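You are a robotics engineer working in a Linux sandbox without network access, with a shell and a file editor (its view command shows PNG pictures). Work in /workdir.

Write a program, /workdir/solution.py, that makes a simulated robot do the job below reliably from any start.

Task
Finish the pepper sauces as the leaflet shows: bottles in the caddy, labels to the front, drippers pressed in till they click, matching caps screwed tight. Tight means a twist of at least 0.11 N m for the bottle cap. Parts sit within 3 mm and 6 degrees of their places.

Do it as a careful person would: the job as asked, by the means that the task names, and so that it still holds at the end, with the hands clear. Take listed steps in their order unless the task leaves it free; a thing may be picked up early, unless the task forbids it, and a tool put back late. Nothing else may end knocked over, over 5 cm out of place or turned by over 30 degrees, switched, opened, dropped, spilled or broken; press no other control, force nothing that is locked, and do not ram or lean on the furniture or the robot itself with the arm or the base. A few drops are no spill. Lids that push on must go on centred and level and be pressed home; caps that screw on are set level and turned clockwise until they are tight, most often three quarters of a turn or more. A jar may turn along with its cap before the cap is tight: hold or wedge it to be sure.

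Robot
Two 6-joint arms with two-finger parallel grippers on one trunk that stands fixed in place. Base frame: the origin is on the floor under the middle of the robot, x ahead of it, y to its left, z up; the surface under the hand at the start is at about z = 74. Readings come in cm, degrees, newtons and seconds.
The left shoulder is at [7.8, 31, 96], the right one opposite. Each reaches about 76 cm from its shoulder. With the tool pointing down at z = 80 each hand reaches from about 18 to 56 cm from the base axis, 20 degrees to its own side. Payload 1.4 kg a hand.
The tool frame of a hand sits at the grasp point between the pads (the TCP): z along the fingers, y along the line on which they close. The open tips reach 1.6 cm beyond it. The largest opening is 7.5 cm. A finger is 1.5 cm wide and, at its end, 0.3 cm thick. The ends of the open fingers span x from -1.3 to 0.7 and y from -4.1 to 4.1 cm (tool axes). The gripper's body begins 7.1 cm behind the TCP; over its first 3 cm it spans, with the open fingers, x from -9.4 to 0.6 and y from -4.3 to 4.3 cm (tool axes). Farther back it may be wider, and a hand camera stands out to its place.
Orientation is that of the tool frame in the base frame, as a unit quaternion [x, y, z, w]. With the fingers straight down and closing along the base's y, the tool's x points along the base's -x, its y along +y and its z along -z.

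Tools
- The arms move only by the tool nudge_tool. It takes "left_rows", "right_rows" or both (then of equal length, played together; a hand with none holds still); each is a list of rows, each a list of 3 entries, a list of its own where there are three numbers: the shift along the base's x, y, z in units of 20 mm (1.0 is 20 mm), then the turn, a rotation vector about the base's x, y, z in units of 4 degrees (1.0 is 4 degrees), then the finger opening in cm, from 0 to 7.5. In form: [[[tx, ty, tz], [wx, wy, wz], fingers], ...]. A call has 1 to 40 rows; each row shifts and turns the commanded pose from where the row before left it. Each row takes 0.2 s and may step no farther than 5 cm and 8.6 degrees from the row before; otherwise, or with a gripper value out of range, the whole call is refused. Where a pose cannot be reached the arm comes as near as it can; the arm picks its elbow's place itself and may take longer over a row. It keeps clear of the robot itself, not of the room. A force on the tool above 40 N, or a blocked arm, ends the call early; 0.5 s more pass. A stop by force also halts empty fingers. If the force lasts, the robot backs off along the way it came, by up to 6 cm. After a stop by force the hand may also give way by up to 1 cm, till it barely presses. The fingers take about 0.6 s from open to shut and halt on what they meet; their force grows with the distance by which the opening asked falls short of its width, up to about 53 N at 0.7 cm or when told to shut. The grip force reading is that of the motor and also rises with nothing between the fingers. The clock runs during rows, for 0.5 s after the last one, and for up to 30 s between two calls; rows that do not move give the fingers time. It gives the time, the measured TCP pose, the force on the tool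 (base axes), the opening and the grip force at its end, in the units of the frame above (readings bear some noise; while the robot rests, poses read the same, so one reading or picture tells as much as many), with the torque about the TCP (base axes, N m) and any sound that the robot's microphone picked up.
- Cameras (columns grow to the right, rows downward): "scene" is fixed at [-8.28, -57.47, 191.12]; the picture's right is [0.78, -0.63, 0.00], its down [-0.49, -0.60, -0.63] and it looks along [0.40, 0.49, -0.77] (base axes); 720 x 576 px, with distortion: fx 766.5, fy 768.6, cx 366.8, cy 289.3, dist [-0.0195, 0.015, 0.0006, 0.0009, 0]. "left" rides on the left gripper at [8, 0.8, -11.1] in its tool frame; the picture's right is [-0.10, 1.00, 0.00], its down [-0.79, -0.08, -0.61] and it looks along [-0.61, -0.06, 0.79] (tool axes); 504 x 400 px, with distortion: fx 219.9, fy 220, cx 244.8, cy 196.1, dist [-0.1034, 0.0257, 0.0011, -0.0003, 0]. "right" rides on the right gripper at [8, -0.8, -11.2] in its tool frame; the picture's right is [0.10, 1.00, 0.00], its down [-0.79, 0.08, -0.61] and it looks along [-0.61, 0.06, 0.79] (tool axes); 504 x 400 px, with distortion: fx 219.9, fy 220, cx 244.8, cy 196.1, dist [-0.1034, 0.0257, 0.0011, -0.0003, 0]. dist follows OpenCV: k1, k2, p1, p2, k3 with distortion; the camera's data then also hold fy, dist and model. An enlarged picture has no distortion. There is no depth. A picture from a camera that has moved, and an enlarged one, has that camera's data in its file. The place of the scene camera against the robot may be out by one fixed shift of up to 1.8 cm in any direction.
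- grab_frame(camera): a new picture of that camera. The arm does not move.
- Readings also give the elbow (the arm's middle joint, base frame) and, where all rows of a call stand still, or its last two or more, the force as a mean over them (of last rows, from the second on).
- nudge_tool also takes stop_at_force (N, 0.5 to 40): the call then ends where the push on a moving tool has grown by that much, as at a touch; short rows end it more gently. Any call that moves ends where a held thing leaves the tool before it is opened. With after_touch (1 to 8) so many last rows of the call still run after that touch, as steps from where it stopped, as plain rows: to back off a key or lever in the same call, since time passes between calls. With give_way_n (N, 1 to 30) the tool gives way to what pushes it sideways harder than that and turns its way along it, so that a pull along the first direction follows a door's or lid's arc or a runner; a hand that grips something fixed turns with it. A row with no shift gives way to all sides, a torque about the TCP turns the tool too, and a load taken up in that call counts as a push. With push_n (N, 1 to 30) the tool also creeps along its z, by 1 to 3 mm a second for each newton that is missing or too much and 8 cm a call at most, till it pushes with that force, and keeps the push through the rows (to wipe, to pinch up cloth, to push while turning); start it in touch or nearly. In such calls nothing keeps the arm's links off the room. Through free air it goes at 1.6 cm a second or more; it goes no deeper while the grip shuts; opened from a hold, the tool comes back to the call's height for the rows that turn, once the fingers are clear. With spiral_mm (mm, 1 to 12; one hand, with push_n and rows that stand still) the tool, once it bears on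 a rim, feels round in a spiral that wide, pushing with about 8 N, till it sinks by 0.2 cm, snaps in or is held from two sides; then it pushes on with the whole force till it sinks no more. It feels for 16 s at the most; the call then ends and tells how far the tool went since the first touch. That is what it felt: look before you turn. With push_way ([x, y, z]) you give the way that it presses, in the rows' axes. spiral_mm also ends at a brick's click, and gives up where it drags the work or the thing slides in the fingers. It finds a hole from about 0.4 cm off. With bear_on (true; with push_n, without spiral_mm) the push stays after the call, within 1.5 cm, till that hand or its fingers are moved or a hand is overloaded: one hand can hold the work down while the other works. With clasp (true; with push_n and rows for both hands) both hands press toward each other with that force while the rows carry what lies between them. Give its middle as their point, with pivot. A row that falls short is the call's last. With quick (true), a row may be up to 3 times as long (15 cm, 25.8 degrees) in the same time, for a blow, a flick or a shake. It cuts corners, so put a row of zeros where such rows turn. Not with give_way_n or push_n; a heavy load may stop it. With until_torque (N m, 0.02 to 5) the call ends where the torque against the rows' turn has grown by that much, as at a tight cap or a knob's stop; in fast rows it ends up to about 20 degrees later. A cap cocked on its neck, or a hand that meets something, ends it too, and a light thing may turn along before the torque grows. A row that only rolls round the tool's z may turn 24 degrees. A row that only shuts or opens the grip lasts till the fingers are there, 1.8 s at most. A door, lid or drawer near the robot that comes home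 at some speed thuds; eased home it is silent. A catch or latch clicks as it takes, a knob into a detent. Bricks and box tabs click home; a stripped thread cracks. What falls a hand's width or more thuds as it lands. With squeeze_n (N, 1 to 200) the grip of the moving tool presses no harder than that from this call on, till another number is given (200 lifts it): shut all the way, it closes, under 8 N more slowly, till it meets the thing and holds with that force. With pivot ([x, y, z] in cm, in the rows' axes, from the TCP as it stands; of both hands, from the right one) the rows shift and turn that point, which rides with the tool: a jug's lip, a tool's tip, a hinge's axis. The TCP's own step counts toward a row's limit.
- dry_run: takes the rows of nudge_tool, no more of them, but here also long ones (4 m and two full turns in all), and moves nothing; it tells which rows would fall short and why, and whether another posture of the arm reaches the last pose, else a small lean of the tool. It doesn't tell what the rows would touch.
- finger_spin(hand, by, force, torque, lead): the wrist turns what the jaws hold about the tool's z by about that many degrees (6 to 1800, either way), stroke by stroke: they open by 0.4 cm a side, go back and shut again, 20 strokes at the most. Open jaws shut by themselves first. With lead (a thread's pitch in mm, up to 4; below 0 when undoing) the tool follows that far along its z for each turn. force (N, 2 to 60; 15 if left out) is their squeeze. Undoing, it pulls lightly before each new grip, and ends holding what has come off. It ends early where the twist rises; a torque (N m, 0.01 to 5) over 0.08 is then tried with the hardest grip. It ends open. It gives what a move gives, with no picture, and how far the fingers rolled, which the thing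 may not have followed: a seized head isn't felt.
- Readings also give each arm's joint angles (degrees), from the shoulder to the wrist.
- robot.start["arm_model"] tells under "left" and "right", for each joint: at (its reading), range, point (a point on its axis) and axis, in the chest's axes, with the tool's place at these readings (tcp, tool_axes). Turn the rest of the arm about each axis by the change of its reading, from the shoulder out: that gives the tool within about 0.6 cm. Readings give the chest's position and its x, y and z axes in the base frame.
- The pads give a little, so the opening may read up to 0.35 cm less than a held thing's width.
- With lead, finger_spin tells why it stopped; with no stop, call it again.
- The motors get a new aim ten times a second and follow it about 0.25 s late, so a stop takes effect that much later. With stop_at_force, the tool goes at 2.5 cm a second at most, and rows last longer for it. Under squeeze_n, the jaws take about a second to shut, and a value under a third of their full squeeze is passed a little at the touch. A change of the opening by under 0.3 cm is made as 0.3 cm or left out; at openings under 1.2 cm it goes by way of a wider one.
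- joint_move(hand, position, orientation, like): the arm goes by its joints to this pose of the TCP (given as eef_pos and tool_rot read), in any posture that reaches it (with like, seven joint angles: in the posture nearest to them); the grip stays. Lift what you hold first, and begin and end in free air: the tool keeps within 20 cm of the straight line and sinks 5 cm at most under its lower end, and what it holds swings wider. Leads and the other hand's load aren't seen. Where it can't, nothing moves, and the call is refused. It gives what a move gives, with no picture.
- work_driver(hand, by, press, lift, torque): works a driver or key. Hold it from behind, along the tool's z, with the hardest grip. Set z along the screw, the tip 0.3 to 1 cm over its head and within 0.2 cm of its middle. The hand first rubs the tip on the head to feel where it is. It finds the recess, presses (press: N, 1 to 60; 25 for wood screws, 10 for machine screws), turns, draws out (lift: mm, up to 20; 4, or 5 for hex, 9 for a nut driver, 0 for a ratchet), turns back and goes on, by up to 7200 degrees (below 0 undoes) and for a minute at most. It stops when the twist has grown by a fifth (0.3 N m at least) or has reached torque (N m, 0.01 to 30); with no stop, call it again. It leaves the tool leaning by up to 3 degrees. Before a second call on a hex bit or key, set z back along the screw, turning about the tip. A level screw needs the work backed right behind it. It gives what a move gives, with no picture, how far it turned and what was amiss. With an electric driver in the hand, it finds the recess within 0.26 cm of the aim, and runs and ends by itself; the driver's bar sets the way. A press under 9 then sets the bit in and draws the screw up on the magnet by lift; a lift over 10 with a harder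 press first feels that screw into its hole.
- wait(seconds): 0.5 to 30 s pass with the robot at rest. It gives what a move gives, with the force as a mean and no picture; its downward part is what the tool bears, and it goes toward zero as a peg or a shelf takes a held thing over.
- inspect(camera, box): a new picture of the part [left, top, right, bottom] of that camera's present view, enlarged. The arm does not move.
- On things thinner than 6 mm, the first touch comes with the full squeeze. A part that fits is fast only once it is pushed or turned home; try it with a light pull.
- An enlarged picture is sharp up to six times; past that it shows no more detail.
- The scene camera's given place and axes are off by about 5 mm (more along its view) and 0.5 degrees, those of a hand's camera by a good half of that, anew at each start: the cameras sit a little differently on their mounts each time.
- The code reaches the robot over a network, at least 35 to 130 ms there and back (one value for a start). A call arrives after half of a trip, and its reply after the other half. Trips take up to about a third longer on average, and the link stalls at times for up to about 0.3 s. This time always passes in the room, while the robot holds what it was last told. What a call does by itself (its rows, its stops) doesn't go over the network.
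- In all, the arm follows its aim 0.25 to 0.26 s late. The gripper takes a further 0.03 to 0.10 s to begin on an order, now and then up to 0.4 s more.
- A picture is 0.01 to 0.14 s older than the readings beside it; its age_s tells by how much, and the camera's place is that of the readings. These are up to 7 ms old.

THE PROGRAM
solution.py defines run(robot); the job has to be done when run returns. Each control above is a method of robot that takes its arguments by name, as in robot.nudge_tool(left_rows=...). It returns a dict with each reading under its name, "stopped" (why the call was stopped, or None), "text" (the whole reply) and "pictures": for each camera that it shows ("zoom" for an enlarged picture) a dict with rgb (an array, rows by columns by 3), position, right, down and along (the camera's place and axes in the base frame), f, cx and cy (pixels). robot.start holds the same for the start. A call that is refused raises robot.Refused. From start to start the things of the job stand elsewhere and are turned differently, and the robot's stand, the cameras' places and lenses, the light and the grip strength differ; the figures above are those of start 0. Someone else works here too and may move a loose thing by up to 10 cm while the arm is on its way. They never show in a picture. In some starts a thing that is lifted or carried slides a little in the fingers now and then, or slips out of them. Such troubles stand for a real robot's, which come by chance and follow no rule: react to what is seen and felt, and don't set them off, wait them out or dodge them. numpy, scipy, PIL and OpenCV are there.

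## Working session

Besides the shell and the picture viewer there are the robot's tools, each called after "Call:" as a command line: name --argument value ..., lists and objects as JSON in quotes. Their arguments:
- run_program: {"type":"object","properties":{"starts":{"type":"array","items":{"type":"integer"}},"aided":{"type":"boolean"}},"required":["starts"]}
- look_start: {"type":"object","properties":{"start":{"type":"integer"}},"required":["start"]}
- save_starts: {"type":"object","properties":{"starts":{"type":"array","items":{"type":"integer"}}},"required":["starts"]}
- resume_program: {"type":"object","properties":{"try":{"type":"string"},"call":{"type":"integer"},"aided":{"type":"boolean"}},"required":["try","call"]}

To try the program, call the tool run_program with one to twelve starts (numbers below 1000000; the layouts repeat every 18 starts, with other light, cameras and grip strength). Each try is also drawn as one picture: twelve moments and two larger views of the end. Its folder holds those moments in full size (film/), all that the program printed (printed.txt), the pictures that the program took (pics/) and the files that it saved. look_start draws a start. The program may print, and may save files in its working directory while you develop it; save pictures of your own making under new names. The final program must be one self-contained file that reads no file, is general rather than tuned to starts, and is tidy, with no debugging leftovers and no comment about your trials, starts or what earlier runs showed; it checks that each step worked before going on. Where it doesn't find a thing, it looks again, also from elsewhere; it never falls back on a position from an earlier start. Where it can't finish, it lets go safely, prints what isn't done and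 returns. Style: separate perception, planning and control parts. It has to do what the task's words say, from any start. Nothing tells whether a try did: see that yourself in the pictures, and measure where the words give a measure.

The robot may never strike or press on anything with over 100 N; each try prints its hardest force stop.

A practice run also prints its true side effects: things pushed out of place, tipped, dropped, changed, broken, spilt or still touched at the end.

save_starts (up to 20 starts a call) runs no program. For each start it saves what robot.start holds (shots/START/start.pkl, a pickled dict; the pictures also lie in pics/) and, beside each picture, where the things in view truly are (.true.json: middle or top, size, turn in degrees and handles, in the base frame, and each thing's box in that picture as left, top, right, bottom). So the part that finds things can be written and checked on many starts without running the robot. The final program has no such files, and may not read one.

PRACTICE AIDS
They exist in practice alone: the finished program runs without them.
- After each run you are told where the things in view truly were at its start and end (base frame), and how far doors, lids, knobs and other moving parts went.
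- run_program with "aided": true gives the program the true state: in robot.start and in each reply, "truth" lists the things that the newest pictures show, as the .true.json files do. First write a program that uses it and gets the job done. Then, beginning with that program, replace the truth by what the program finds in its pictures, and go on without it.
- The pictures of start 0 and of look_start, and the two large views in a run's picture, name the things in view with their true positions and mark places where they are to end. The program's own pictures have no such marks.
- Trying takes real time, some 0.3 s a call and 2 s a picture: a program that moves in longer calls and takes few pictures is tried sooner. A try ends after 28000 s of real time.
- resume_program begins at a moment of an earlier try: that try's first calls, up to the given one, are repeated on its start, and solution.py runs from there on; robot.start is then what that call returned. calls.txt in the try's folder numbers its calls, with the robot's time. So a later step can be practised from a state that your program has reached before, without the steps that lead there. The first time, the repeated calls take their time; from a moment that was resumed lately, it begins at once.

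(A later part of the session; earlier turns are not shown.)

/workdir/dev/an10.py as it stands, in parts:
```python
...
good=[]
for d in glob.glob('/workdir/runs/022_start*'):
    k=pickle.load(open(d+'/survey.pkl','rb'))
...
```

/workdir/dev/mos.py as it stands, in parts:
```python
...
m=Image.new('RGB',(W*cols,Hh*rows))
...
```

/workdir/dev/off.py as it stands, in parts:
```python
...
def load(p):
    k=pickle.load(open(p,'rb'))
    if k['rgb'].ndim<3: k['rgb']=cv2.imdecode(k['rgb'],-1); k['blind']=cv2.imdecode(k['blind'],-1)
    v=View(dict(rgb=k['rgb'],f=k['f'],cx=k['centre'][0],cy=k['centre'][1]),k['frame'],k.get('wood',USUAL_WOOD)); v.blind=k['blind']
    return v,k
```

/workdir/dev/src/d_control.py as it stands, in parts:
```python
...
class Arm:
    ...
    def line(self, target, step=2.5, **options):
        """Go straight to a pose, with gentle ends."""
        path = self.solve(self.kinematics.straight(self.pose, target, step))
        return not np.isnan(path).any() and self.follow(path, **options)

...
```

```bash
cd /workdir/dev; cat src/d_control.py; cat dbg.py xlib.py res.py off.py
```

```text
# ======================================================================================
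# Control: moving the soft arms, and their cameras
# ======================================================================================

FRICTION = np.array([0.4, 1.0, 0.85, 0.62, 0.5, 0.52])  # degrees that an aim leads before a joint follows
SLIP = np.array([0.15, 0.25, 0.3, 0.2, 0.18, 0.2])      # how unevenly it follows then
SHOULDER, OPEN = 1, 7.5


class Arm:
    """One arm. Its readings are off by a lean and a height that it learns from what its camera sees."""

    def __init__(self, robot, side):
        start = robot.start
        self.robot, self.side = robot, side
        chest = pose(start["chest position"], np.array(start["chest axes"]).T)
        self.kinematics = Kinematics(start["arm_model"][side], chest)
        self.joints, self.lead = self.kinematics.rest, np.zeros(6)
        self.error, self.doubt = np.zeros(4), np.diag([2.5, 2.5, 3.0, 0.8]) ** 2
        self.opening, self.load, self.snapped = OPEN, None, False
        self.take(start)
        picture = start["pictures"][side]
        self.given_mount = self.mount = inv(self.kinematics.tool) @ camera_pose(picture)
        self.lens = picture["f"], np.array([picture["cx"], picture["cy"]]), np.array(picture["rgb"].shape[1::-1])
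        self.wood = wood_colour(View(picture, camera_pose(picture)))
        self.calibrated = False

    # ---- readings ----

    def take(self, reply):
        side = self.side
        self.width, self.stopped = reply[side + "_grip_width"], reply["stopped"]
        self.force = np.array(reply.get(side + "_mean force", reply[side + "_force"]))
        self.torque = np.array(reply[side + "_torque"])
        self.text = reply["text"]
        self.snapped |= any("heard" in line and ("snap" in line or "click" in line) for line in self.text.splitlines())
        self.note_pose(pose(reply[side + "_eef_pos"], Rotation.from_quat(reply[side + "_tool_rot"]).as_matrix()),
                       np.array(reply[side + "_joint angles"])[JOINTS])

    def note_pose(self, read, seed):
        joints = self.kinematics.inverse(read, seed)
        joints = seed if np.isnan(joints).any() else joints
        self.lead = self.lead - (joints - self.joints)
        self.read, self.joints = read, joints

    def lean_terms(self, tool):
        """The tool's turn for each of the errors: about the arm's radius, across it, and in roll."""
        radial = about_z(self.kinematics.radial(apply(tool, [-4.5, 0, -16])))
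        return np.concatenate([radial[..., :2], tool[..., :3, 2:3]], -1)

    def corrected(self, tool, sign=1):
        lean = turn(sign * self.lean_terms(tool) @ self.error[:3])
        return pose(place_of(tool) + sign * self.error[3] * UP, lean @ tool[..., :3, :3])

    @property
    def pose(self):
        return self.corrected(self.read)

    def solve(self, target):
        return self.kinematics.inverse(self.corrected(target, -1))

    def balls(self, joints):
        """The tool's pose, and balls (x, y, z, radius) that cover the camera, the wrist and the forearm."""
        tool, _, points = self.kinematics.forward(joints)
        tool = self.corrected(tool)
        forearm = np.moveaxis(np.linspace(points[..., 2, :], points[..., 3, :], 5), 0, -2)
        middles = np.concatenate([apply(tool, [[8.7, 0, -12], [3, 0, -12], [-4.4, 0, -12]]), points[..., 4:5, :], forearm], -2)
        radii = np.broadcast_to([3.2, 2, 5, 5.3, 5, 5, 5, 5, 5], middles.shape[:-1])
        return tool, np.concatenate([middles, radii[..., None]], -1)

    def learn(self, fit, level):
        """Refine the errors from a thing that truly stands upright at `level`; gives its pose anew."""
        in_hand = inv(self.pose) @ fit.frame
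        terms, lever = self.lean_terms(self.read), fit.frame[:3, 3] - self.pose[:3, 3]
        rows = np.zeros((3, 4))
        rows[:2, :3] = terms[:2]
        rows[2] = np.r_[np.radians(np.cross(terms.T, lever))[:, 2], 1]
        seen = np.r_[np.degrees(np.cross(fit.frame[:3, 2], UP))[:2], level - fit.frame[2, 3]]
        noise = np.diag(np.r_[0.4 + 2 * fit.spread[3:5], 0.15 + 2 * fit.spread[2]] ** 2)
        self.doubt = self.doubt + np.diag([0.3, 0.3, 0.05, 0.12]) ** 2
        gain = self.doubt @ rows.T @ inv(rows @ self.doubt @ rows.T + noise)
        self.error, self.doubt = self.error + gain @ seen, self.doubt - gain @ rows @ self.doubt
        return self.pose @ in_hand

    # ---- pictures ----

    def view(self, points=None, border=1.0):
        """A picture enlarged round the points, with the hand's own parts marked as blind."""
        f, centre, size = self.lens
        low, high = np.zeros(2), size * [1.0, 0.8]
        if points is not None:
            local = apply(inv(self.pose @ self.mount), points)
            depth = np.maximum(local[:, 2:], 3.0)
            pixels, pad = f * local[:, :2] / depth + centre, f * border / depth
            half = np.maximum(((pixels + pad).max(0) - (pixels - pad).min(0)) / 2, 30)
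            middle = ((pixels + pad).max(0) + (pixels - pad).min(0)) / 2
            half = np.minimum(half, size / 2)
            middle = np.clip(middle, half, size - half)
            low, high = middle - half, middle + half
        picture = self.robot.inspect(camera=self.side, box=np.r_[low, high].tolist())["pictures"]["zoom"]
        self.note_pose(camera_pose(picture) @ inv(self.given_mount), self.joints)
        view = View(picture, self.pose @ self.mount, self.wood)
        grow = 2 * int(view.f * (0.004 if self.calibrated else 0.025) + 2) + 1
        view.blind = cv2.dilate(view.silhouette(hand_shape(round(self.width, 1)), self.pose), np.ones((grow, grow), np.uint8))
        return view

    def calibrate(self):
        """Find where the camera truly sits on the hand, from the tips of the open fingers."""
        in_hand = [[0.52, sign * (self.width / 2 + 0.13), FINGERTIP] for sign in (-1, 1)]
        view = self.view(apply(self.pose, in_hand), 1.5)
        tips = apply(self.pose, in_hand)
        rays = fingertip_rays(view, tips)
        if rays is not None:
            across = [np.eye(3) - np.outer(ray, ray) / (ray @ ray) for ray in rays]
            eye = np.linalg.solve(sum(across), sum(a @ tip for a, tip in zip(across, tips)))
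            miss = norm(across[0] @ (eye - tips[0]))
            place = apply(inv(self.pose), eye)
            if miss < 0.08 and norm(place - self.given_mount[:3, 3]) < 1.2:
                self.mount, self.calibrated = pose(place, self.mount[:3, :3]), True
        return self.calibrated

    # ---- moves ----

    def send(self, aims, sense=None, still=3, **options):
        """Lead the joints through the aims, one row each. `sense` tells which way the joints then
        run through free air: what they lag beyond their friction is sag, and is made up for from then on."""
        start = self.joints
        poses = self.kinematics.forward(np.array([start + self.lead, *aims]))[0]
        rows = []
        for a, b in zip(poses, poses[1:]):
            shift, spin = b[:3, 3] - a[:3, 3], turn_of(b @ inv(a))
            parts = int(max(norm(shift) / 4.9, norm(spin) / 8.5)) + 1
            rows += [[(shift / parts / 2).tolist(), (spin / parts / 4).tolist(), self.opening]] * parts
        rows += [[[0, 0, 0], [0, 0, 0], self.opening]] * still
        if aims:
            self.lead = aims[-1] - start
        for first in range(0, len(rows), 40):
            self.take(self.robot.nudge_tool(**{self.side + "_rows": rows[first:first + 40]}, **options))
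            if self.stopped:
                self.lead = np.zeros(6)
                return False
        if sense is not None:
            moved = (sense != 0) & (np.abs(self.joints - start) > 0.3)
            self.lead = np.clip(self.lead + 0.6 * moved * (sense * FRICTION - self.lead), -1.7 * FRICTION, 1.7 * FRICTION)
        return True

    def follow(self, path, free=True, **options):
        """Go through joint positions, each aim leading by the friction that its joint has to overcome."""
        aims, last, sense, run = [], self.joints, np.clip(self.lead / FRICTION, -0.6, 0.6), np.zeros(6)
        for joints in path:
            step = np.where(np.abs(joints - last) > SLIP, joints - last, 0)
            run = np.where(step * run < 0, step, run + step)
            sense, last = np.where(step != 0, np.sign(step), sense), last + step
            aims.append(last + sense * FRICTION)
        aims[-1] = aims[-1] + (path[-1] - last) * (run != 0)
        return self.send(aims, np.sign(run) * (np.abs(run) > 0.8) if free else None, **options)

    def line(self, target, step=2.5, **options):
        """Go straight to a pose, with gentle ends."""
        path = self.solve(self.kinematics.straight(self.pose, target, step))
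        return not np.isnan(path).any() and self.follow(path, **options)

    def miss(self, target, point):
        """How far a point riding on the tool, and the tool's turn, are from their target."""
        return apply(target, point) - apply(self.pose, point), turn_of(target @ inv(self.pose))

    def jacobian(self, point):
        jacobian = self.kinematics.forward(self.joints)[1]
        jacobian[:3] += np.radians(np.cross(jacobian[3:].T, self.pose[:3, :3] @ point)).T
        return jacobian

    def jog(self, step, free=True, **options):
        """Move some joints a little; the others are eased, so that no jolt shakes them loose."""
        sense = np.sign(step)
        urge = np.maximum(FRICTION + np.abs(step), np.minimum(self.lead * sense, 1.7 * FRICTION) + np.maximum(np.abs(step), 0.2))
        aim = self.joints + np.where(step == 0, np.clip(self.lead, -0.3 * FRICTION, 0.3 * FRICTION), sense * urge)
        start = self.joints + self.lead
        count = int(np.abs(step).max() / 0.6) + 1
        first = aim - step * (1 - 1 / count)
        aims = [first + (aim - first) * k / max(count - 1, 1) for k in range(count)]
        return self.send(aims, sense if free else None, **options)

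    def trim(self, target, point=(0, 0, 0), height=0.25, free=True):
        """One fine step, by as few joints as will do, for each of them sticks and slips.
        `height` is how much an error in height counts beside one across."""
        weights = np.array([1, 1, height, 0.045, 0.045, 0.045])
        jacobian, wanted = self.jacobian(point) * weights[:, None], np.concatenate(self.miss(target, point)) * weights
        choices = []
        for used in itertools.product((False, True), repeat=6):
            step, used = np.zeros(6), np.array(used)
            step[used] = np.linalg.lstsq(jacobian[:, used], wanted, rcond=None)[0]
            if used.any():
                choices.append((norm(jacobian @ step - wanted) ** 2 + norm(jacobian * SLIP * used) ** 2, step))
        return self.jog(min(choices, key=lambda choice: choice[0])[1], free)

    def settle(self, target, point=(0, 0, 0), across=0.08, height=0.25, tries=8, free=True):
        """Trim till the readings put the point within `across` sideways and `height` up or down."""
        for self.trims in range(tries + 1):
            shift, spin = self.miss(target, point)
            if norm(shift[:2]) < across and abs(shift[2]) < height and norm(spin) < 2.0:
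                return True
            if self.trims == tries or norm(shift) > 3 or norm(spin) > 12 or not self.trim(target, point, across / height, free):
                break
        return False

    def arc(self, point):
        """Where a point riding on the tool goes for each cm that the shoulder alone lowers it."""
        way = self.jacobian(point)[:3, SHOULDER]
        return way / -way[2]

    def lower(self, depth, point=(0, 0, 0), **options):
        """Lower by the shoulder alone: with the other joints at rest, the path is a sure one."""
        step = np.zeros(6)
        step[SHOULDER] = -depth / self.jacobian(point)[2, SHOULDER]
        return self.jog(step, **options)

    def grip(self, opening, squeeze=None):
        self.opening = float(opening)
        self.send([], still=4, **({} if squeeze is None else {"squeeze_n": squeeze}))
        return self.width


import pickle as _pk, time as _time
from PIL import Image as _Im
np.set_printoptions(precision=2,suppress=True,linewidth=200)
_n=[0]
def show(view,items,name):
    im=view.rgb.copy()
    edge=cv2.morphologyEx(view.blind,cv2.MORPH_GRADIENT,np.ones((2,2),np.uint8))>0
    im[edge]=(90,90,255)
    for it in items:
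        sh,T=it[:2]
        P=visible_edges(view,sh,T,it[2] if len(it)>2 else ())[0]
        for p in view.project(apply(T,P)): cv2.circle(im,(int(round(p[0])),int(round(p[1]))),0,(0,255,255),-1)
    _n[0]+=1
    cv2.putText(im,f'{_n[0]} {name}',(4,14),0,0.5,(255,255,255),1)
    _Im.fromarray(im).save(f'v{_n[0]:03d}_{name}.png')
def keep(view,name,**kw):
    _pk.dump(dict(rgb=cv2.imencode('.png',view.rgb)[1],f=view.f,centre=view.centre,frame=view.frame,blind=cv2.imencode('.png',view.blind)[1],**kw),open(f'k_{name}.pkl','wb'))

def truths(robot,cam='scene'): return robot.grab_frame(camera=cam)['truth']
def pick(T,name,near):
    c=[t for t in T if t['name']==name]
    return min(c,key=lambda t:norm(np.array(t['centre'][:2])-np.array(near)[:2])) if c else None
def tp(t): return upright(t['centre'][0],t['centre'][1],t['yaw'],t['centre'][2]-t['size'][2]/2)
def look(arm,shape,guess,colour,name,level=TABLE,radius=4,others=(),border=3,points=None,slack=(1,1,1,3,3,6.),learn=True,rough=(16,8)):
    v=arm.view(apply(guess,shape.corners if points is None else points),border)
    m=v.mask(colour)
    g,sc=match_mask(v,shape,guess,m,radius,others) if radius else (guess,0)
    f=fit_edges(v,shape,g,np.array(slack,float),others=others,mask=m,rough=rough)
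    show(v,[(shape,f.frame,others)],name); keep(v,f'{_n[0]:03d}_'+name,T=f.frame,wood=arm.wood,others=[o[1] for o in others],hand=arm.pose)
    T=arm.learn(f,level) if f.share>0.6 and learn else f.frame
    print(_n[0],name,'score %.2f share %.2f'%(sc,f.share),f.count,'at',T[:3,3],'yaw %.1f tilt %.1f'%(yaw_of(T),tilt_of(T)),'err',arm.error)
    return T
def go(arm,T,point=(0,0,0),**kw):
    ok=arm.line(T,**kw); m0=arm.miss(T,point); s=arm.settle(T,point); m=arm.miss(T,point)
    if not ok or not s: print('  go',ok,s,*m0,'->',*m,arm.stopped or '')
def extra(arm): return [l for l in arm.text.split('\n') if not l.startswith(('left','right','chest','clock'))]
def near(arm,shape,guess,name,others=(),points=None,border=1,slack=(.3,.3,.3,.5,.5,1),radius=.9,depth=.5,v=None):
    v=v or arm.view(apply(guess,shape.corners if points is None else points),border)
    g=match_edges(v,shape,guess,radius,depth,others)
    f=fit_edges(v,shape,g,np.array(slack,float),others=others)
    show(v,[(shape,f.frame,others)],name); keep(v,f'{_n[0]:03d}_'+name,T=f.frame,wood=arm.wood,others=[o[1] for o in others],hand=arm.pose)
    print(_n[0],name,'share %.2f'%f.share,f.count,'moved',(f.frame-guess)[:3,3],'tilt %.1f'%tilt_of(f.frame))
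    return f.frame
def short(t): return t and (t['centre'],t['yaw'],t['tilt'],t['foot_top_z'])
def brief(a): return [l[:110] for l in extra(a)]
def hover(R,T,P,gap,**kw):
    H=shifted(T,-R.arc(P)*gap)
    if norm(R.miss(H,P)[0])>.6: R.line(H,step=1)
    ok=R.settle(H,P,**kw)
    if not ok: print('   hover',R.miss(H,P))

_Arm=Arm
class Arm(_Arm):
    def __init__(self,robot,side):
        if 'arm_model' not in robot.start or side not in robot.start.get('pictures',{}):
            now=dict(robot.start)
            s0=_pk.load(open('/workdir/shots/16/start.pkl','rb'))
            robot.start=s0; _Arm.__init__(self,robot,side); self.take(robot.wait(seconds=.5)); self.lead=np.zeros(6)
        else: _Arm.__init__(self,robot,side)
        self.take(robot.wait(seconds=.5)); self.lead=np.zeros(6)
import glob,pickle,sys
exec(''.join(open(f).read() for f in sorted(glob.glob('/workdir/dev/src/[a-d]_*.py'))))
exec(open('/workdir/dev/dbg.py').read())
def load(p):
    k=pickle.load(open(p,'rb'))
    if k['rgb'].ndim<3: k['rgb']=cv2.imdecode(k['rgb'],-1); k['blind']=cv2.imdecode(k['blind'],-1)
    v=View(dict(rgb=k['rgb'],f=k['f'],cx=k['centre'][0],cy=k['centre'][1]),k['frame'],k.get('wood',USUAL_WOOD)); v.blind=k['blind']
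    return v,k
```

```bash
cd /workdir/dev; for f in e5.py e9.py e14.py e15.py e16.py e17.py capon.py; do echo "#### $f"; cat $f; done
```

```text
#### e5.py
def run(robot):
    L=Arm(robot,'left');R=Arm(robot,'right')
    cad=tp(pick(robot.start['truth'],'sauce caddy',(0,0)))
    go(R,hand_pose([28,-35,100],0,0))
    for a in (L,R): print(a.calibrate(),a.mount[:3,3]-a.given_mount[:3,3])
    b=upright(43.4,32.8,-161)
    go(L,hand_pose([41,32,93],19,15))
    b=look(L,BOTTLE,b,'yellow','b')
    g=hand_pose([0,0,6.8],180,15)
    go(L,shifted(b@g,[0,0,7.5]))
    b=look(L,BOTTLE,b,'yellow','b')
    go(L,shifted(b@g,[0,0,2]))
    b=look(L,BOTTLE,b,'yellow','b',radius=0,border=1)
    go(L,b@g)
    print(L.grip(0,30))
    b=look(L,BOTTLE,b,'yellow','b',radius=0,border=1,learn=False)
    held=inv(L.pose)@b; print('held',(g@held)[:3,3],turn_of(g@held))
    go(L,shifted(b@g,[0,0,14]))
    def inhand(held):
        h=inv(L.pose)@look(L,BOTTLE,L.pose@held,'yellow','held',radius=0,border=.5,slack=(.5,.15,.7,1,1.5,1),learn=False)
        print('   held',(g@h)[:3,3],turn_of(g@h)); return h
    held=inhand(held)
    K=pose(rotation=turn([0,0,-90]))
    tgt=lambda up,d=(0,0): cad@K@pose([*d,CADDY_TOP+up])@inv(held)
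    a=L.pose; e=tgt(10)
    go(L,hand_pose((a[:3,3]+e[:3,3])/2,heading_of(e),15))
    go(L,e)
    oth=lambda:[(BOTTLE,L.pose@held)]
    cad=look(L,CADDY,cad,'brown','cad',others=oth())
    for d in ((0,0),(.2,0),(0,.3),(-.3,0),(.4,0),(0,-.5),(-.5,.3),(.6,0)):
        go(L,tgt(2.0,d),held[:3,3])
        cad=look(L,CADDY,cad,'brown','cad',others=oth(),radius=0,border=.5)
        go(L,tgt(.7,d),held[:3,3])
        held=inhand(held)
        cad=look(L,CADDY,cad,'brown','cad',others=oth(),radius=0,border=.5)
        go(L,tgt(.7,d),held[:3,3])
        T=truths(robot,'left'); tb=pick(T,'pepper sauce bottle',cad[:3,3]); tc=pick(T,'sauce caddy',(0,0))
        rel=inv(cad@K)@L.pose@held; tr=inv(tp(tc)@K)@tp(tb)
        print('D',d,'vision mid',apply(rel,[0,0,5.9]),turn_of(rel),'truth mid',apply(tr,[0,0,5.9]),turn_of(tr),tb['tilt'],tb['foot_top_z'],'force',L.force)
        z0=L.pose[2,3]
        L.line(tgt(-3.3,d),step=.4,stop_at_force=10)
        T=truths(robot,'left'); tb=pick(T,'pepper sauce bottle',cad[:3,3]); tc=pick(T,'sauce caddy',(0,0))
        print('   sank %.2f'%(z0-L.pose[2,3]),L.stopped,L.force,tb['centre'],tb['tilt'],tb['foot_top_z'],tc['centre'],tc['yaw'],extra(L))
#### e9.py
def hover(R,T,P,gap,**kw):
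    H=shifted(T,-R.arc(P)*gap)
    if norm(R.miss(H,P)[0])>.6: R.line(H,step=1)
    ok=R.settle(H,P,**kw)
    if not ok: print('   hover',R.miss(H,P))
def dripper(robot,R,cad,k=0,off=(0,0)):
    rest=upright(28.2,-25,-75)
    ds=lambda:[(DRIPPER,rest@pose([k*5,0,REST_TOP])) for k in (-1,0,1)]
    go(R,hand_pose([29,-25,88],15,0))
    rest=look(R,REST,rest,'brown','rest',others=ds())
    d=ds()[1][1]
    g=hand_pose([0,0,1.75],90,0); Z=np.array([0,0,1.6])
    R.opening=3.6
    go(R,shifted(d@g,[0,0,2.5]))
    rest=look(R,REST,rest,'brown','rest',others=ds(),radius=0,border=1); d=ds()[1][1]
    hover(R,d@g,Z,.5)
    d=near(R,DRIPPER,d,'d')
    hover(R,d@g,Z,.5,across=.12)
    R.lower(-R.miss(d@g,Z)[0][2],Z,free=False); print(R.miss(d@g,Z))
    d=near(R,DRIPPER,d,'d')
    print(R.settle(d@g,Z,across=.12,height=.18,free=False,tries=4),R.miss(d@g,Z))
    print('grip',R.grip(0,30),brief(R))
    def inhand(held,v=None):
        h=inv(R.pose)@near(R,DRIPPER,R.pose@held,'held',slack=(.3,.15,.3,1,3,1),v=v)
        print('   held',(g@h)[:3,3],turn_of(g@h)); return h
    held=inhand(inv(R.pose)@d)
    p=R.pose; R.line(shifted(R.pose,[0,0,3]),step=.5); print('lift',(R.pose-p)[:3,3],R.force,R.width,brief(R))
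    held=inhand(held)
    go(R,shifted(R.pose,[0,0,14]))
    b=cad@pose([0,0,1],turn([0,0,-90]))
    seat=lambda up: pose(apply(b,[0,0,BOTTLE_TOP+up])+[*off,0],turn([0,0,40-90]))@inv(held)
    go(R,seat(6))
    oth=lambda:[(DRIPPER,R.pose@held),(CADDY,cad)]
    cad=look(R,CADDY,cad,'brown','cad',others=[(BOTTLE,b)],border=1); b=cad@pose([0,0,1],turn([0,0,-90]))
    def rep():
        T=truths(robot,'right'); tb=pick(T,'pepper sauce bottle',b[:3,3]); td=pick(T,'dripper',b[:3,3])
        print('   truth',np.array(td['centre'])-tb['centre']-[0,0,5.9+.45],td['tilt'],tb['centre'],'vision',(R.pose@held)[:3,3]-apply(b,[0,0,BOTTLE_TOP]),R.force,brief(R))
    P=apply(held,[0,0,-PLUG])
    def both():
        nonlocal held,b
        v=R.view(np.vstack([apply(b,NECK.corners),apply(R.pose@held,DRIPPER.corners)]),.5)
        held=inhand(held,v)
        b=near(R,BOTTLE,b,'neck',others=oth(),v=v); rep()
    for up in (2,.7,.35):
        hover(R,seat(PLUG),P,up,across=.07,tries=12); both()
    hover(R,seat(PLUG),P,.35,across=.07,tries=12); rep()
    R.lower(.7,P,free=False); rep()
    R.lower(.7,P,free=False); both()
    pic=lambda:show(R.view(apply(b,NECK.corners+[0,0,1])),[],'in')
    for n in (8,14,20,26,32):
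        R.line(shifted(R.pose,[0,0,-5]),step=.4,stop_at_force=n,free=False); rep()
        if 'click' in R.text: break
    both()
    R.grip(3.6); rep()
    go(R,shifted(R.pose,[0,0,2])); rep()
    pic()
    go(R,shifted(R.pose,[0,0,5])); pic()
def run(robot):
    L=Arm(robot,'left');R=Arm(robot,'right')
    R.calibrate()
    T=truths(robot); cad=tp(pick(T,'sauce caddy',(0,0)))
    dripper(robot,R,cad)
    robot.wait(seconds=1); print('MARK')
#### e14.py
def run(robot):
    L=Arm(robot,'left');R=Arm(robot,'right')
    T=truths(robot); cad=tp(pick(T,'sauce caddy',(0,0)))
    rep,b=capon(robot,R,cad,upright(50.1,-16.6),'yellow',tilt=22)
    R.lead*=0; R.send([R.joints]); R.grip(5); rep()
    c=apply(b,[0,0,10.44+2.3])
    go(R,shifted(R.pose,[0,0,4]))
    h=120
    go(R,hand_pose(c+[0,0,4],h,0))
    def cap():
        cp=near(R,CAP,upright(*c[:2],0,c[2]-2.3),'cap',slack=(.3,.3,.3,3,3,1)); return cp[:3,3]+[0,0,2.3]
    c=cap(); go(R,hand_pose(c,h,0)); c=cap(); go(R,hand_pose(c,h,0))
    robot.wait(seconds=.5); print('MARK',c,R.error,R.mount[:3,3]-R.given_mount[:3,3])
    R.grip(0,25); rep()
    for stroke in range(3):
        R.line(hand_pose(c-[0,0,1],h,0),free=False); rep()
        while h>-40:
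            h-=20
            ok=R.line(hand_pose(c-[0,0,1],h,0),free=False,until_torque=.15); rep()
            if R.stopped: break
        if R.stopped: break
        R.line(hand_pose(c,h,0),free=False)
        R.grip(5); rep()
        h=120
        go(R,hand_pose(c,h,0))
        c=cap()
        go(R,hand_pose(c,h,0))
        R.grip(0,25); rep()
    show(R.view(apply(upright(*c[:2],0,c[2]-2.3),CAP.corners),2),[],'in')
    robot.wait(seconds=.5)
#### e15.py
def run(robot):
    L=Arm(robot,'left');R=Arm(robot,'right')
    R.error=np.array([-2.55,1.47,-1.54,-0.18]); R.opening=0; R.mount=pose(R.mount[:3,3]+[-.22,-.24,.2],R.mount[:3,:3]); R.calibrated=True
    at=np.array([32.8,-1.3])
    def rep(tag=''):
        T=truths(robot,'right'); tb=pick(T,'pepper sauce bottle',at); td=pick(T,'bottle cap',at); tc=pick(T,'sauce caddy',at)
        print(tag,'cap',np.array(td['centre'])-tb['centre']-[0,0,5.9+1.75],td['tilt'],td['yaw'],'b',tb['yaw'],tc['centre'][:2],tc['yaw'],'h %.0f'%heading_of(R.pose),R.pose[:3,3],R.force,R.torque,brief(R)[1:])
    c=R.pose[:3,3].copy(); h=120
    rep()
    for stroke in range(3):
        R.line(hand_pose(c-[0,0,.7],h,0),free=False); rep('press')
        while h>-40:
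            h-=16
            ok=R.line(hand_pose(c-[0,0,.7],h,0),free=False); rep()
            if R.torque[2]>.3: break
        if R.torque[2]>.3: break
        R.line(hand_pose(c,h,0),free=False)
        R.grip(5); rep('open')
        h=120
        go(R,hand_pose(c,h,0))
        cp=near(R,CAP,upright(*c[:2],0,c[2]-2.3),'cap'); c=cp[:3,3]+[0,0,2.3]
        go(R,hand_pose(c,h,0))
        R.grip(0,25); rep('shut')
    R.line(hand_pose(c,heading_of(R.pose),0),free=False)
    R.grip(5); rep('open')
    go(R,shifted(R.pose,[0,0,4]))
    show(R.view(apply(upright(*c[:2],0,c[2]-2.3),CAP.corners),2),[],'in')
    robot.wait(seconds=.5)
#### e16.py
def run(robot):
    L=Arm(robot,'left');R=Arm(robot,'right')
    T=truths(robot); cad=tp(pick(T,'sauce caddy',(0,0)))
    def rep(tag=''):
        tc=pick(truths(robot,'right'),'sauce caddy',(0,0)); print(tag,short(tc),R.force,R.torque,R.width,brief(R))
    g=hand_pose([3.75,-.3,3.7],90,28)
    go(R,shifted(cad@g,[-8,0,16])); print(R.calibrate())
    cad=look(R,CADDY,cad,'brown','cad')
    R.opening=5.5
    go(R,shifted(cad@g,[-2,0,6])); cad=look(R,CADDY,cad,'brown','cad',radius=1.5)
    go(R,shifted(cad@g,[0,0,2.5])); cad=look(R,CADDY,cad,'brown','cad',radius=0)
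    go(R,cad@g,stop_at_force=8); rep('in')
    R.grip(0,25); rep('shut')
    look(R,CADDY,cad,'brown','cad',radius=0)
    p=R.pose
    for d in (4,8,12,16):
        R.line(shifted(p,[-d,0,0]),step=1,free=False); rep(d)
    R.send([R.joints]); R.grip(5.5); rep('open')
    go(R,shifted(R.pose,[0,0,8])); rep()
    robot.wait(seconds=1)
#### e17.py
DEBUG=[0]
def run(robot):
    arms=[Arm(robot,'left'),Arm(robot,'right')]; S=Scene(); sp=Space(S,arms)
    TR={}
    out=[]
    def move(A,T):
        p=sp.way(A,T)
        if p is None: print('no way'); return
        A.follow(p)
    for A,sg in zip(arms,(1,-1)): move(A,hand_pose([28,34*sg,101],0,6))
    for A,sg in zip(arms,(1,-1)):
        for i,(p,h,t) in enumerate((((28,34,101),0,6),((30,14,102),0,18),((30,32,102),0,28))):
            move(A,hand_pose(np.array(p)*[1,sg,1],h*sg,t))
            if not A.calibrated: A.calibrate()
            for tt in truths(robot,A.side): TR[tuple(tt.get('centre',[0]))]=tt
            v=A.view(); S.note_table(v); keep(v,f'{A.side}{i}',wood=A.wood); show(v,[],f'{A.side}{i}')
            for th in S.things[:8]:
                best=None
                for seed in seeds(v,th):
                    z=A.view(apply(seed,th.shape.corners)+0,5 if th.period!=180 else 9)
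                    f=S.examine(z,th,seed,5,np.arange(0,th.period or 1,15))
                    if not f.count: continue
                    w=S.stands_free(z,th,f.frame)
                    keep(z,f'c{len(out)}',wood=A.wood)
                    out.append(dict(name=th.name,view=A.side+str(i),score=f.score,share=f.share,count=f.count,wood=w,T=f.frame,seed=seed,spread=f.spread))
                    if f.score>.55 and f.share>.7 and w>.5 and (best is None or f.score+f.share>best[0].score+best[0].share): best=f,z
                if best:
                    T=A.learn(best[0],TABLE); th.put(upright(place_of(T),yaw_of(T)))
                    if th.period and th is not S.rest: S.read_faces(best[1],th)
        print(A.side,A.calibrated,A.error)
    _pk.dump(dict(out=out,truth=list(TR.values()),faces=DEBUG[1:],wood=S.wood),open('survey.pkl','wb'))
    print([t.name for t in S.things[:8] if not t.known])
#### capon.py
def capon(robot,R,cad,c,col,head=40,tilt=0):
    R.opening=OPEN
    go(R,shifted(R.pose,[0,0,2]))
    h=R.kinematics.radial(c[:3,3])
    go(R,hand_pose(c[:3,3]+[-4,0,18],h,25))
    R.calibrate()
    go(R,hand_pose(c[:3,3]+[-3,0,9],h,25))
    c=look(R,CAP,c,col,'cap',slack=(1,1,1,3,3,1)); c=upright(*c[:2,3],h,c[2,3])
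    g=hand_pose([0,0,2.3],0,tilt); Z=np.zeros(3)
    R.opening=5
    go(R,shifted(c@g,[0,0,3])); c=near(R,CAP,c,'cap'); c=upright(*c[:2,3],h,c[2,3])
    go(R,c@g); c=near(R,CAP,c,'cap'); c=upright(*c[:2,3],h,c[2,3])
    print(R.settle(c@g),'grip',R.grip(0,25),brief(R))
    def inhand(held,v=None):
        h=inv(R.pose)@near(R,CAP,R.pose@held,'held',slack=(.3,.15,.3,1,3,1),v=v)
        print('   held',(g@h)[:3,3],turn_of(g@h)); return h
    held=inhand(inv(R.pose)@c)
    go(R,shifted(R.pose,[0,0,18])); held=inhand(held)
    b=cad@pose([0,0,1],turn([0,0,-90]))
    seat=lambda up: pose(apply(b,[0,0,BOTTLE_TOP+up]),turn([0,0,head]))@inv(held)
    go(R,seat(6))
    oth=lambda:[(CAP,R.pose@held),(CADDY,cad)]
    cad=look(R,CADDY,cad,'brown','cad',others=[(BOTTLE,b),oth()[0]],border=1); b=cad@pose([0,0,1],turn([0,0,-90]))
    def rep():
        T=truths(robot,'right'); tb=pick(T,'pepper sauce bottle',b[:3,3]); td=pick(T,'bottle cap',b[:3,3]); tc=pick(T,'sauce caddy',b[:3,3])
        print('   truth',np.array(td['centre'])-tb['centre']-[0,0,5.9+1.75],td['tilt'],td['yaw'],'b',tb['centre'],tb['yaw'],tc['yaw'],'vision',(R.pose@held)[:3,3]-apply(b,[0,0,BOTTLE_TOP]),R.force,R.torque,brief(R))
    P=held[:3,3]
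    def both():
        nonlocal held,b
        v=R.view(np.vstack([apply(b,NECK.corners),apply(R.pose@held,CAP.corners)]),.5)
        held=inhand(held,v)
        b=near(R,PLUGGED,b,'neck',others=oth(),v=v); rep()
    for up in (2.5,1.3,.4):
        hover(R,seat(.6),P,up,across=.07,tries=12); both()
    hover(R,seat(.6),P,.4,across=.07,tries=12); rep()
    for i in range(4): R.lower(.6,P,free=False); rep()
    both()
    return rep,b
```

```bash
cd /workdir/dev; cat an8.py an9.py mos.py lay.py; ls /workdir /workdir/shots /workdir/runs/022_start19; python3 -c "
import pickle
s=pickle.load(open('/workdir/shots/16/start.pkl','rb'))
print(s.keys()); print({k:(v if k!='rgb' else v.shape) for k,v in s['pictures']['scene'].items()})
import json,glob
print(open(glob.glob('/workdir/shots/16/pics/*scene*.true.json')[0]).read()[:2500])
"
```

```text
exec(open('/workdir/dev/off.py').read())
NM={'caddy':'sauce caddy','dripper rest':'dripper rest','bottle':'pepper sauce bottle','cap':'bottle cap'}
for d in sys.argv[1:]:
    k=pickle.load(open(d+'/survey.pkl','rb')); print(d)
    n=0
    for i,o in enumerate(k['out']):
        nm=NM.get(o['name']) or NM[o['name'].split()[-1]]
        c=[t for t in k['truth'] if t['name']==nm]; t=min(c,key=lambda t:norm(np.array(t['centre'][:2])-o['T'][:2,3]))
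        e=o['T'][:3,3]-[*t['centre'][:2],74]
        ok=norm(e)<5; acc=o['score']>.55 and o['share']>.7 and o['wood']>.5
        n+=ok and acc
        if (ok and not acc) or (not ok and o['score']>.4 and o['share']>.55) or (acc and 'cap' not in nm and abs(wrap(yaw_of(o['T'])-t['yaw'],90))>6):
          print(i,'%-14s %-6s sc %.2f sh %.2f n %3d w %.2f'%(o['name'],o['view'],o['score'],o['share'],o['count'],o['wood']),'OK ' if ok else 'XXX',e.round(1),'yaw %.0f'%wrap(yaw_of(o['T'])-t['yaw'],90) if 'cap' not in nm else '','tilt %.0f'%tilt_of(o['T']))
    print('good',n)
exec(open('/workdir/dev/off.py').read())
from PIL import Image
tiles=[]
for a in sys.argv[1:]:
    s,i=a.split(':'); d=glob.glob(f'/workdir/runs/022_start{s}')[0]
    o=pickle.load(open(d+'/survey.pkl','rb'))['out'][int(i)]; v,k=load(d+f'/k_c{i}.pkl')
    col=o['name'].split()[0]; col=col if col in COLOURS else 'brown'
    sh={'caddy':CADDY,'rest':REST,'bottle':BOTTLE,'cap':CAP}[o['name'].split()[-1]]
    im=v.rgb.copy()
    for p in v.project(apply(o['T'],visible_edges(v,sh,o['T'],())[0])): cv2.circle(im,(int(round(p[0])),int(round(p[1]))),0,(0,255,255),-1)
    m=np.dstack([v.mask(col)*255,v.mask('white')*160,v.blind*120]).astype(np.uint8)
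    x,y,w,h=cv2.boundingRect(v.silhouette(sh,o['T'])); r=max(w,h)*.65
    M=np.array([[1,0,-(x+w/2-r)],[0,1,-(y+h/2-r)]])*250/(2*r)
    tiles.append(np.vstack([cv2.warpAffine(q,M,(250,250)) for q in (im,m)]))
    ins=cv2.erode(v.silhouette(sh,o['T'],glass=0),np.ones((9,9)))>0
    print(a,v.rgb.shape,round(v.f),k['wood'],np.percentile(v.tint[ins],[20,50,80],axis=0).T.round(2).tolist())
Image.fromarray(np.hstack(tiles)).save('/tmp/m.png')
import sys,numpy as np
from PIL import Image
out=sys.argv[1];cols=int(sys.argv[2]);W=int(sys.argv[3]);fs=sys.argv[4:]
ims=[Image.open(f).convert('RGB') for f in fs]
Hh=int(W*0.8)
rows=(len(ims)+cols-1)//cols
m=Image.new('RGB',(W*cols,Hh*rows))
for i,im in enumerate(ims):
    s=min(W/im.width,Hh/im.height)
    m.paste(im.resize((int(im.width*s),int(im.height*s)),Image.LANCZOS),((i%cols)*W,(i//cols)*Hh))
m.save(out)
import json,glob,numpy as np,pickle
L={}
for s in range(18):
    things={}
    for f in glob.glob(f'/workdir/shots/{s}/pics/*.true.json'):
        for t in json.load(open(f))['things']:
            things.update({(t['name'],*t['centre']):t} if 'size' in t else {})
    L[s]=list(things.values())
pickle.dump(L,open('/workdir/dev/lay.pkl','wb'))
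import cv2
S=4
tiles=[]
for s in range(18):
    im=np.full((80*S,120*S,3),255,np.uint8)
    P=lambda p:(int((60-p[1])*S),int((85-p[0])*S))
    for r in (46,55,66):
        cv2.circle(im,P((6,-30)),r*S,(255,180,180),1); cv2.circle(im,P((6,30)),r*S,(180,180,255),1)
    cv2.line(im,P((15,-46)),P((15,46)),(0,0,0),2)
    for t in L[s]:
        c=np.array(t['centre'][:2]); a=np.radians(t.get('yaw',0)); R=np.array([[np.cos(a),-np.sin(a)],[np.sin(a),np.cos(a)]])
        q=[c+R@(np.array(t['size'][:2])/2*k) for k in ((1,1),(-1,1),(-1,-1),(1,-1))]
        col={'sauce caddy':(150,80,0),'pepper sauce bottle':(0,150,0),'bottle cap':(255,0,0),'dripper rest':(200,120,0),'leaflet':(100,100,100)}.get(t['name'],(0,0,0))
        cv2.polylines(im,[np.array([P(p) for p in q])],True,col,2 if t['name']!='dripper' else 1)
        if t['name'] in('sauce caddy','pepper sauce bottle'): cv2.line(im,P(c),P(c+R@[0,-5]),col,1)
    cv2.putText(im,str(s),(5,20),0,.7,(0,0,0),2); cv2.rectangle(im,(0,0),(120*S-1,80*S-1),(0,0,0))
    tiles.append(im)
    print(s,{n:sum(t['name']==n for t in L[s]) for n in ('sauce caddy','pepper sauce bottle','bottle cap','dripper rest','dripper','leaflet')},{t['name'] for t in L[s]}-{'sauce caddy','pepper sauce bottle','bottle cap','dripper rest','dripper','leaflet'})
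from PIL import Image
for k in range(2): Image.fromarray(np.vstack([np.hstack(tiles[k*9+i*3:k*9+i*3+3]) for i in range(3)])).save(f'/tmp/lay{k}.png')
/workdir:
dev
pics
runs
shots
solution.py
start0

/workdir/runs/022_start19:
calls.txt
film
film.png
k_c0.pkl
k_c1.pkl
k_c10.pkl
k_c11.pkl
k_c12.pkl
k_c13.pkl
k_c14.pkl
k_c15.pkl
k_c16.pkl
k_c17.pkl
k_c18.pkl
k_c19.pkl
k_c2.pkl
k_c20.pkl
k_c21.pkl
k_c22.pkl
k_c23.pkl
k_c24.pkl
k_c25.pkl
k_c26.pkl
k_c27.pkl
k_c28.pkl
k_c29.pkl
k_c3.pkl
k_c30.pkl
k_c31.pkl
k_c32.pkl
k_c33.pkl
k_c34.pkl
k_c35.pkl
k_c36.pkl
k_c37.pkl
k_c38.pkl
k_c39.pkl
k_c4.pkl
k_c40.pkl
k_c41.pkl
k_c42.pkl
k_c43.pkl
k_c44.pkl
k_c45.pkl
k_c46.pkl
k_c47.pkl
k_c48.pkl
k_c49.pkl
k_c5.pkl
k_c50.pkl
k_c51.pkl
k_c52.pkl
k_c53.pkl
k_c54.pkl
k_c55.pkl
k_c56.pkl
k_c57.pkl
k_c58.pkl
k_c59.pkl
k_c6.pkl
k_c60.pkl
k_c61.pkl
k_c62.pkl
k_c63.pkl
k_c64.pkl
k_c65.pkl
k_c66.pkl
k_c67.pkl
k_c68.pkl
k_c69.pkl
k_c7.pkl
k_c70.pkl
k_c71.pkl
k_c72.pkl
k_c73.pkl
k_c74.pkl
k_c75.pkl
k_c76.pkl
k_c77.pkl
k_c78.pkl
k_c79.pkl
k_c8.pkl
k_c80.pkl
k_c81.pkl
k_c82.pkl
k_c83.pkl
k_c84.pkl
k_c85.pkl
k_c86.pkl
k_c87.pkl
k_c88.pkl
k_c89.pkl
k_c9.pkl
k_c90.pkl
k_c91.pkl
k_c92.pkl
k_c93.pkl
k_c94.pkl
k_left0.pkl
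k_left1.pkl
k_left2.pkl
k_right0.pkl
k_right1.pkl
k_right2.pkl
pics
printed.txt
solution.py
survey.pkl
v001_left0.png
v002_left1.png
v003_left2.png
v004_right0.png
v005_right1.png
v006_right2.png

/workdir/shots:
0
1
10
11
12
13
14
15
16
17
2
3
4
5
6
7
8
9
dict_keys(['stopped', 'text', 'clock', 'left_eef_pos', 'left_tool_rot', 'left_force', 'left_torque', 'left_grip_width', 'left_gripper_force', 'left_joint angles', 'left_elbow', 'right_eef_pos', 'right_tool_rot', 'right_force', 'right_torque', 'right_grip_width', 'right_gripper_force', 'right_joint angles', 'right_elbow', 'chest position', 'chest axes', 'pictures', 'arm_model'])
{'position': array([-13.49,  11.  , 212.81]), 'right': array([-0.0853, -0.9964,  0.    ]), 'down': array([-0.9215,  0.0789, -0.3804]), 'along': array([ 0.379 , -0.0324, -0.9248]), 'f': 766.5, 'cx': 366.8, 'cy': 289.3, 'fy': 768.6, 'dist': array([-0.0195,  0.015 ,  0.0006,  0.0009,  0.    ]), 'model': 'radial', 'age_s': 0.068, 'rgb': (576, 720, 3)}
{"time_s": 0.0, "things": [{"name": "sauce caddy", "centre": [32.9, -1.3, 76.0], "size": [23.6, 8.0, 4.0], "yaw": -83.0, "tilt": 0, "foot_top_z": [74.0, 78.0], "box": [334, 304, 469, 376]}, {"name": "pepper sauce bottle", "centre": [44.8, 16.2, 79.9], "size": [4.0, 4.0, 11.8], "yaw": 134.0, "tilt": 0, "foot_top_z": [74.0, 85.8], "box": [288, 263, 312, 291]}, {"name": "pepper sauce bottle", "centre": [43.4, 32.8, 79.9], "size": [4.0, 4.0, 11.8], "yaw": -161.0, "tilt": 0, "foot_top_z": [74.0, 85.8], "box": [199, 278, 231, 318]}, {"name": "pepper sauce bottle", "centre": [23.2, 14.4, 79.9], "size": [4.0, 4.0, 11.8], "yaw": -98.0, "tilt": 0, "foot_top_z": [74.0, 85.8], "box": [307, 377, 332, 411]}, {"name": "dripper", "centre": [26.9, -20.2, 76.0], "size": [2.0, 2.0, 2.5], "yaw": -75.0, "tilt": 0, "foot_top_z":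 [74.8, 77.3], "box": [501, 356, 512, 367]}, {"name": "bottle cap", "centre": [50.7, -29.3, 75.7], "size": [3.0, 3.0, 3.5], "yaw": -90.0, "tilt": 0, "foot_top_z": [74.0, 77.5]}, {"name": "dripper", "centre": [28.2, -25.0, 76.0], "size": [2.0, 2.0, 2.5], "yaw": -75.0, "tilt": 0, "foot_top_z": [74.8, 77.3], "box": [525, 347, 537, 358]}, {"name": "bottle cap", "centre": [50.1, -16.6, 75.7], "size": [3.0, 3.0, 3.5], "yaw": -84.0, "tilt": 0, "foot_top_z": [74.0, 77.5], "box": [460, 239, 477, 261]}, {"name": "dripper", "centre": [29.5, -29.8, 76.0], "size": [2.0, 2.0, 2.5], "yaw": -75.0, "tilt": 0, "foot_top_z": [74.8, 77.3], "box": [549, 338, 561, 349]}, {"name": "bottle cap", "centre": [38.0, -32.9, 75.7], "size": [3.0, 3.0, 3.5], "yaw": -113.0, "tilt": 0, "foot_top_z": [74.0, 77.5], "box": [552, 290, 572, 311]}, {"name": "dripper rest", "centre": [28.2, -25.0, 74.8], "size": [15.0, 4.0, 1.6], "yaw": -75.0, "tilt": 0, "foot_top_z": [74.0, 75.6], "box": [488, 331, 571, 379]}, {"name": "measuring cup", "centre": [25.0, -61.0, 93.6], "size": [16.5, 7.8, 5.2], "yaw": -90.0, "tilt": 0, "foot_top_z": [91.0, 96.2], "handles": [[25.0, -65.9, 96.0]], "box": [718, 296, 737, 347]}, {"name": "leaflet", "centre": [66.6, -22.0, 87.3], "size": [42.0, 19.3, 26.5], "yaw": 90.0, "tilt": 0, "foot_top_z": [74.0, 100.5], "box": [377, 118, 628, 225]}, {"name": "rice jar", "centre": [36.5, -63.0, 99.2], "size": [10.0, 10.0, 16.4], "yaw": -80.0, "tilt": 0, "foot_top_z": [91.0, 107.4], "box": [727, 239, 737, 276]}]}
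```

View /workdir/start0/pics/000_scene.png

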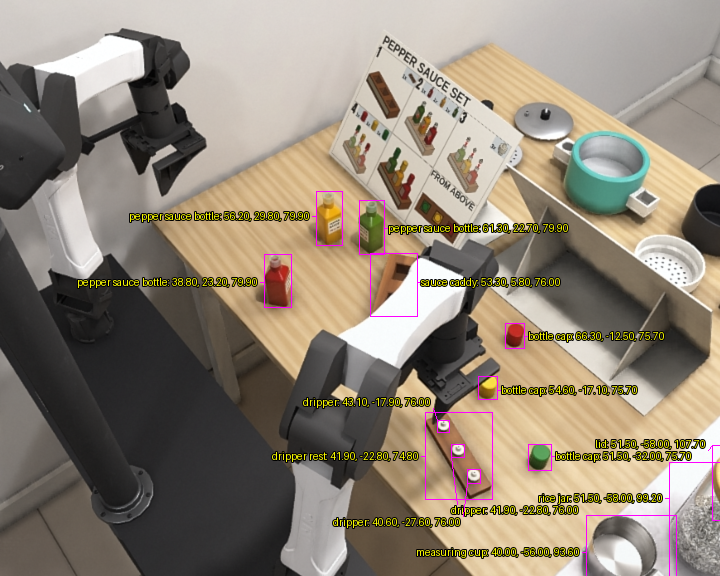

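```bash
cd /workdir/dev; cat an10.py; ls -la /tmp/*.pkl; cat > an11.py <<'EOF'
exec(open('/workdir/dev/off.py').read())
from PIL import Image
tiles=[]
for d in sorted(glob.glob('/workdir/runs/022_start*')):
    k=pickle.load(open(d+'/survey.pkl','rb'))
    im=np.uint8(k['wood'].reshape(58,131)[::-1,::-1])*200
    im=cv2.cvtColor(cv2.resize(im,None,fx=4,fy=4,interpolation=0),cv2.COLOR_GRAY2RGB)
    P=lambda p:(int((65.5-p[1])*4),int((69.5-p[0])*4))
    for t in k['truth']:
        if 'size' not in t: continue
        c=np.array(t['centre'][:2]); a=np.radians(t.get('yaw',0)); R=np.array([[np.cos(a),-np.sin(a)],[np.sin(a),np.cos(a)]])
        cv2.polylines(im,[np.array([P(c+R@(np.array(t['size'][:2])/2*q)) for q in ((1,1),(-1,1),(-1,-1),(1,-1))])],True,(255,0,0),1)
    for x in (20,30,40): cv2.line(im,P((x,65)),P((x,-65)),(0,0,255))
    cv2.putText(im,d[-2:],(5,20),0,.7,(0,255,0),2)
    tiles.append(im)
Image.fromarray(np.vstack([np.hstack(tiles[i:i+2]) for i in (0,2,4)])).save('/tmp/m.png')
EOF
python3 an11.py; python3 mos.py /tmp/m2.png 3 420 /workdir/runs/022_start19/v00*.png; python3 lay.py >/dev/null
```

```text
exec(open('/workdir/dev/off.py').read())
from PIL import Image
NM={'caddy':'sauce caddy','rest':'dripper rest','bottle':'pepper sauce bottle','cap':'bottle cap'}
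SH={'caddy':CADDY,'rest':REST,'bottle':BOTTLE,'cap':CAP}
D={}
rng=np.random.default_rng(0)
def add(n,x):
    if len(x): D.setdefault(n,[]).append(x[rng.integers(len(x),size=150)])
good=[]
for d in glob.glob('/workdir/runs/022_start*'):
    k=pickle.load(open(d+'/survey.pkl','rb'))
    for i,o in enumerate(k['out']):
        kind=o['name'].split()[-1]
        t=min([t for t in k['truth'] if t['name']==NM[kind]],key=lambda t:norm(np.array(t['centre'][:2])-o['T'][:2,3]))
        if norm(o['T'][:2,3]-t['centre'][:2])>3 or o['share']<.8: continue
        v,_=load(d+f'/k_c{i}.pkl'); T=o['T']; sh=SH[kind]
        if kind!='cap':
            per=90 if kind=='bottle' else 180
            T=T@pose(rotation=about_z(np.round(wrap(t['yaw']-yaw_of(T))/per)*per))
        good.append((d,i,kind,o['name'],T))
        sil=v.silhouette(sh,T,glass=0); ins=(cv2.erode(sil,np.ones((7,7)))>0)&(v.blind==0)
        if kind in('bottle','caddy'):
            P=grid([-1.6,1.6],[-2],[3.6,7.8]) if kind=='bottle' else grid([-11.4,11.4],[-4],[1.2,3.7])
            lab=np.zeros_like(sil)
            if (v.eye-apply(T,P[0]))@T[:3,1]<0: cv2.fillConvexPoly(lab,cv2.convexHull(np.int32(v.project(apply(T,P)))),1)
            add('label '+o['name'],v.tint[(cv2.erode(lab,np.ones((7,7)))>0)&ins]); ins&=cv2.dilate(lab,np.ones((5,5)))==0
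        add(o['name'],v.tint[ins])
        ring=sh.lofts[0].rings[0]; ring=np.linspace(ring,np.roll(ring,1,0),6).reshape(-1,3)
        R=np.vstack([ring*(1+m/np.abs(ring).max(0).clip(.1)) for m in (.5,1,1.5)])
        x,seen=v.lookup(v.tint,apply(T,R)); add('wood',x[seen&(v.lookup(cv2.dilate(v.silhouette(sh,T),np.ones((7,7))),apply(T,R))[0]==0)])
pickle.dump(good,open('/tmp/good.pkl','wb'))
D={n:np.vstack(x) for n,x in D.items()}; pickle.dump(D,open('/tmp/D.pkl','wb'))
C={'green bottle':(0,160,0),'green cap':(0,200,200),'yellow bottle':(230,170,0),'yellow cap':(255,120,0),'red bottle':(255,0,0),'red cap':(255,0,200),'caddy':(110,50,0),'dripper rest':(110,50,0),'wood':(0,0,255)}
ims=[]
for names,yy in ((C,1),(C,2),([n for n in D if n.startswith('label')],1)):
    im=np.full((500,500,3),255,np.uint8)
    X=lambda a:np.int32((a+.9)*230); Y=(lambda b:np.int32(500-(b+.4)*230)) if yy==1 else (lambda l:np.int32(500-(l+2)*180))
    for g in np.arange(-2,2,.2):
        cv2.line(im,(int(X(g)),0),(int(X(g)),500),(200,)*3 if abs(g)>.01 else (0,0,0)); cv2.line(im,(0,int(Y(g))),(500,int(Y(g))),(200,)*3 if abs(g)>.01 else (0,0,0))
    pts=[(X(x[0]),Y(x[yy]),C[n.replace('label ','')]) for n in names for x in D[n][rng.integers(len(D[n]),size=3000)]]
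    for j in rng.permutation(len(pts)):
        x,y,c=pts[j]
        if 0<=x<500 and 0<=y<500: im[y,x]=c
    ims.append(im)
Image.fromarray(np.hstack(ims)).save('/tmp/m.png')
-rw-r--r-- 1 agent agent 665011 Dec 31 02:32 /tmp/D.pkl
-rw-r--r-- 1 agent agent  31305 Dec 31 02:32 /tmp/good.pkl
```

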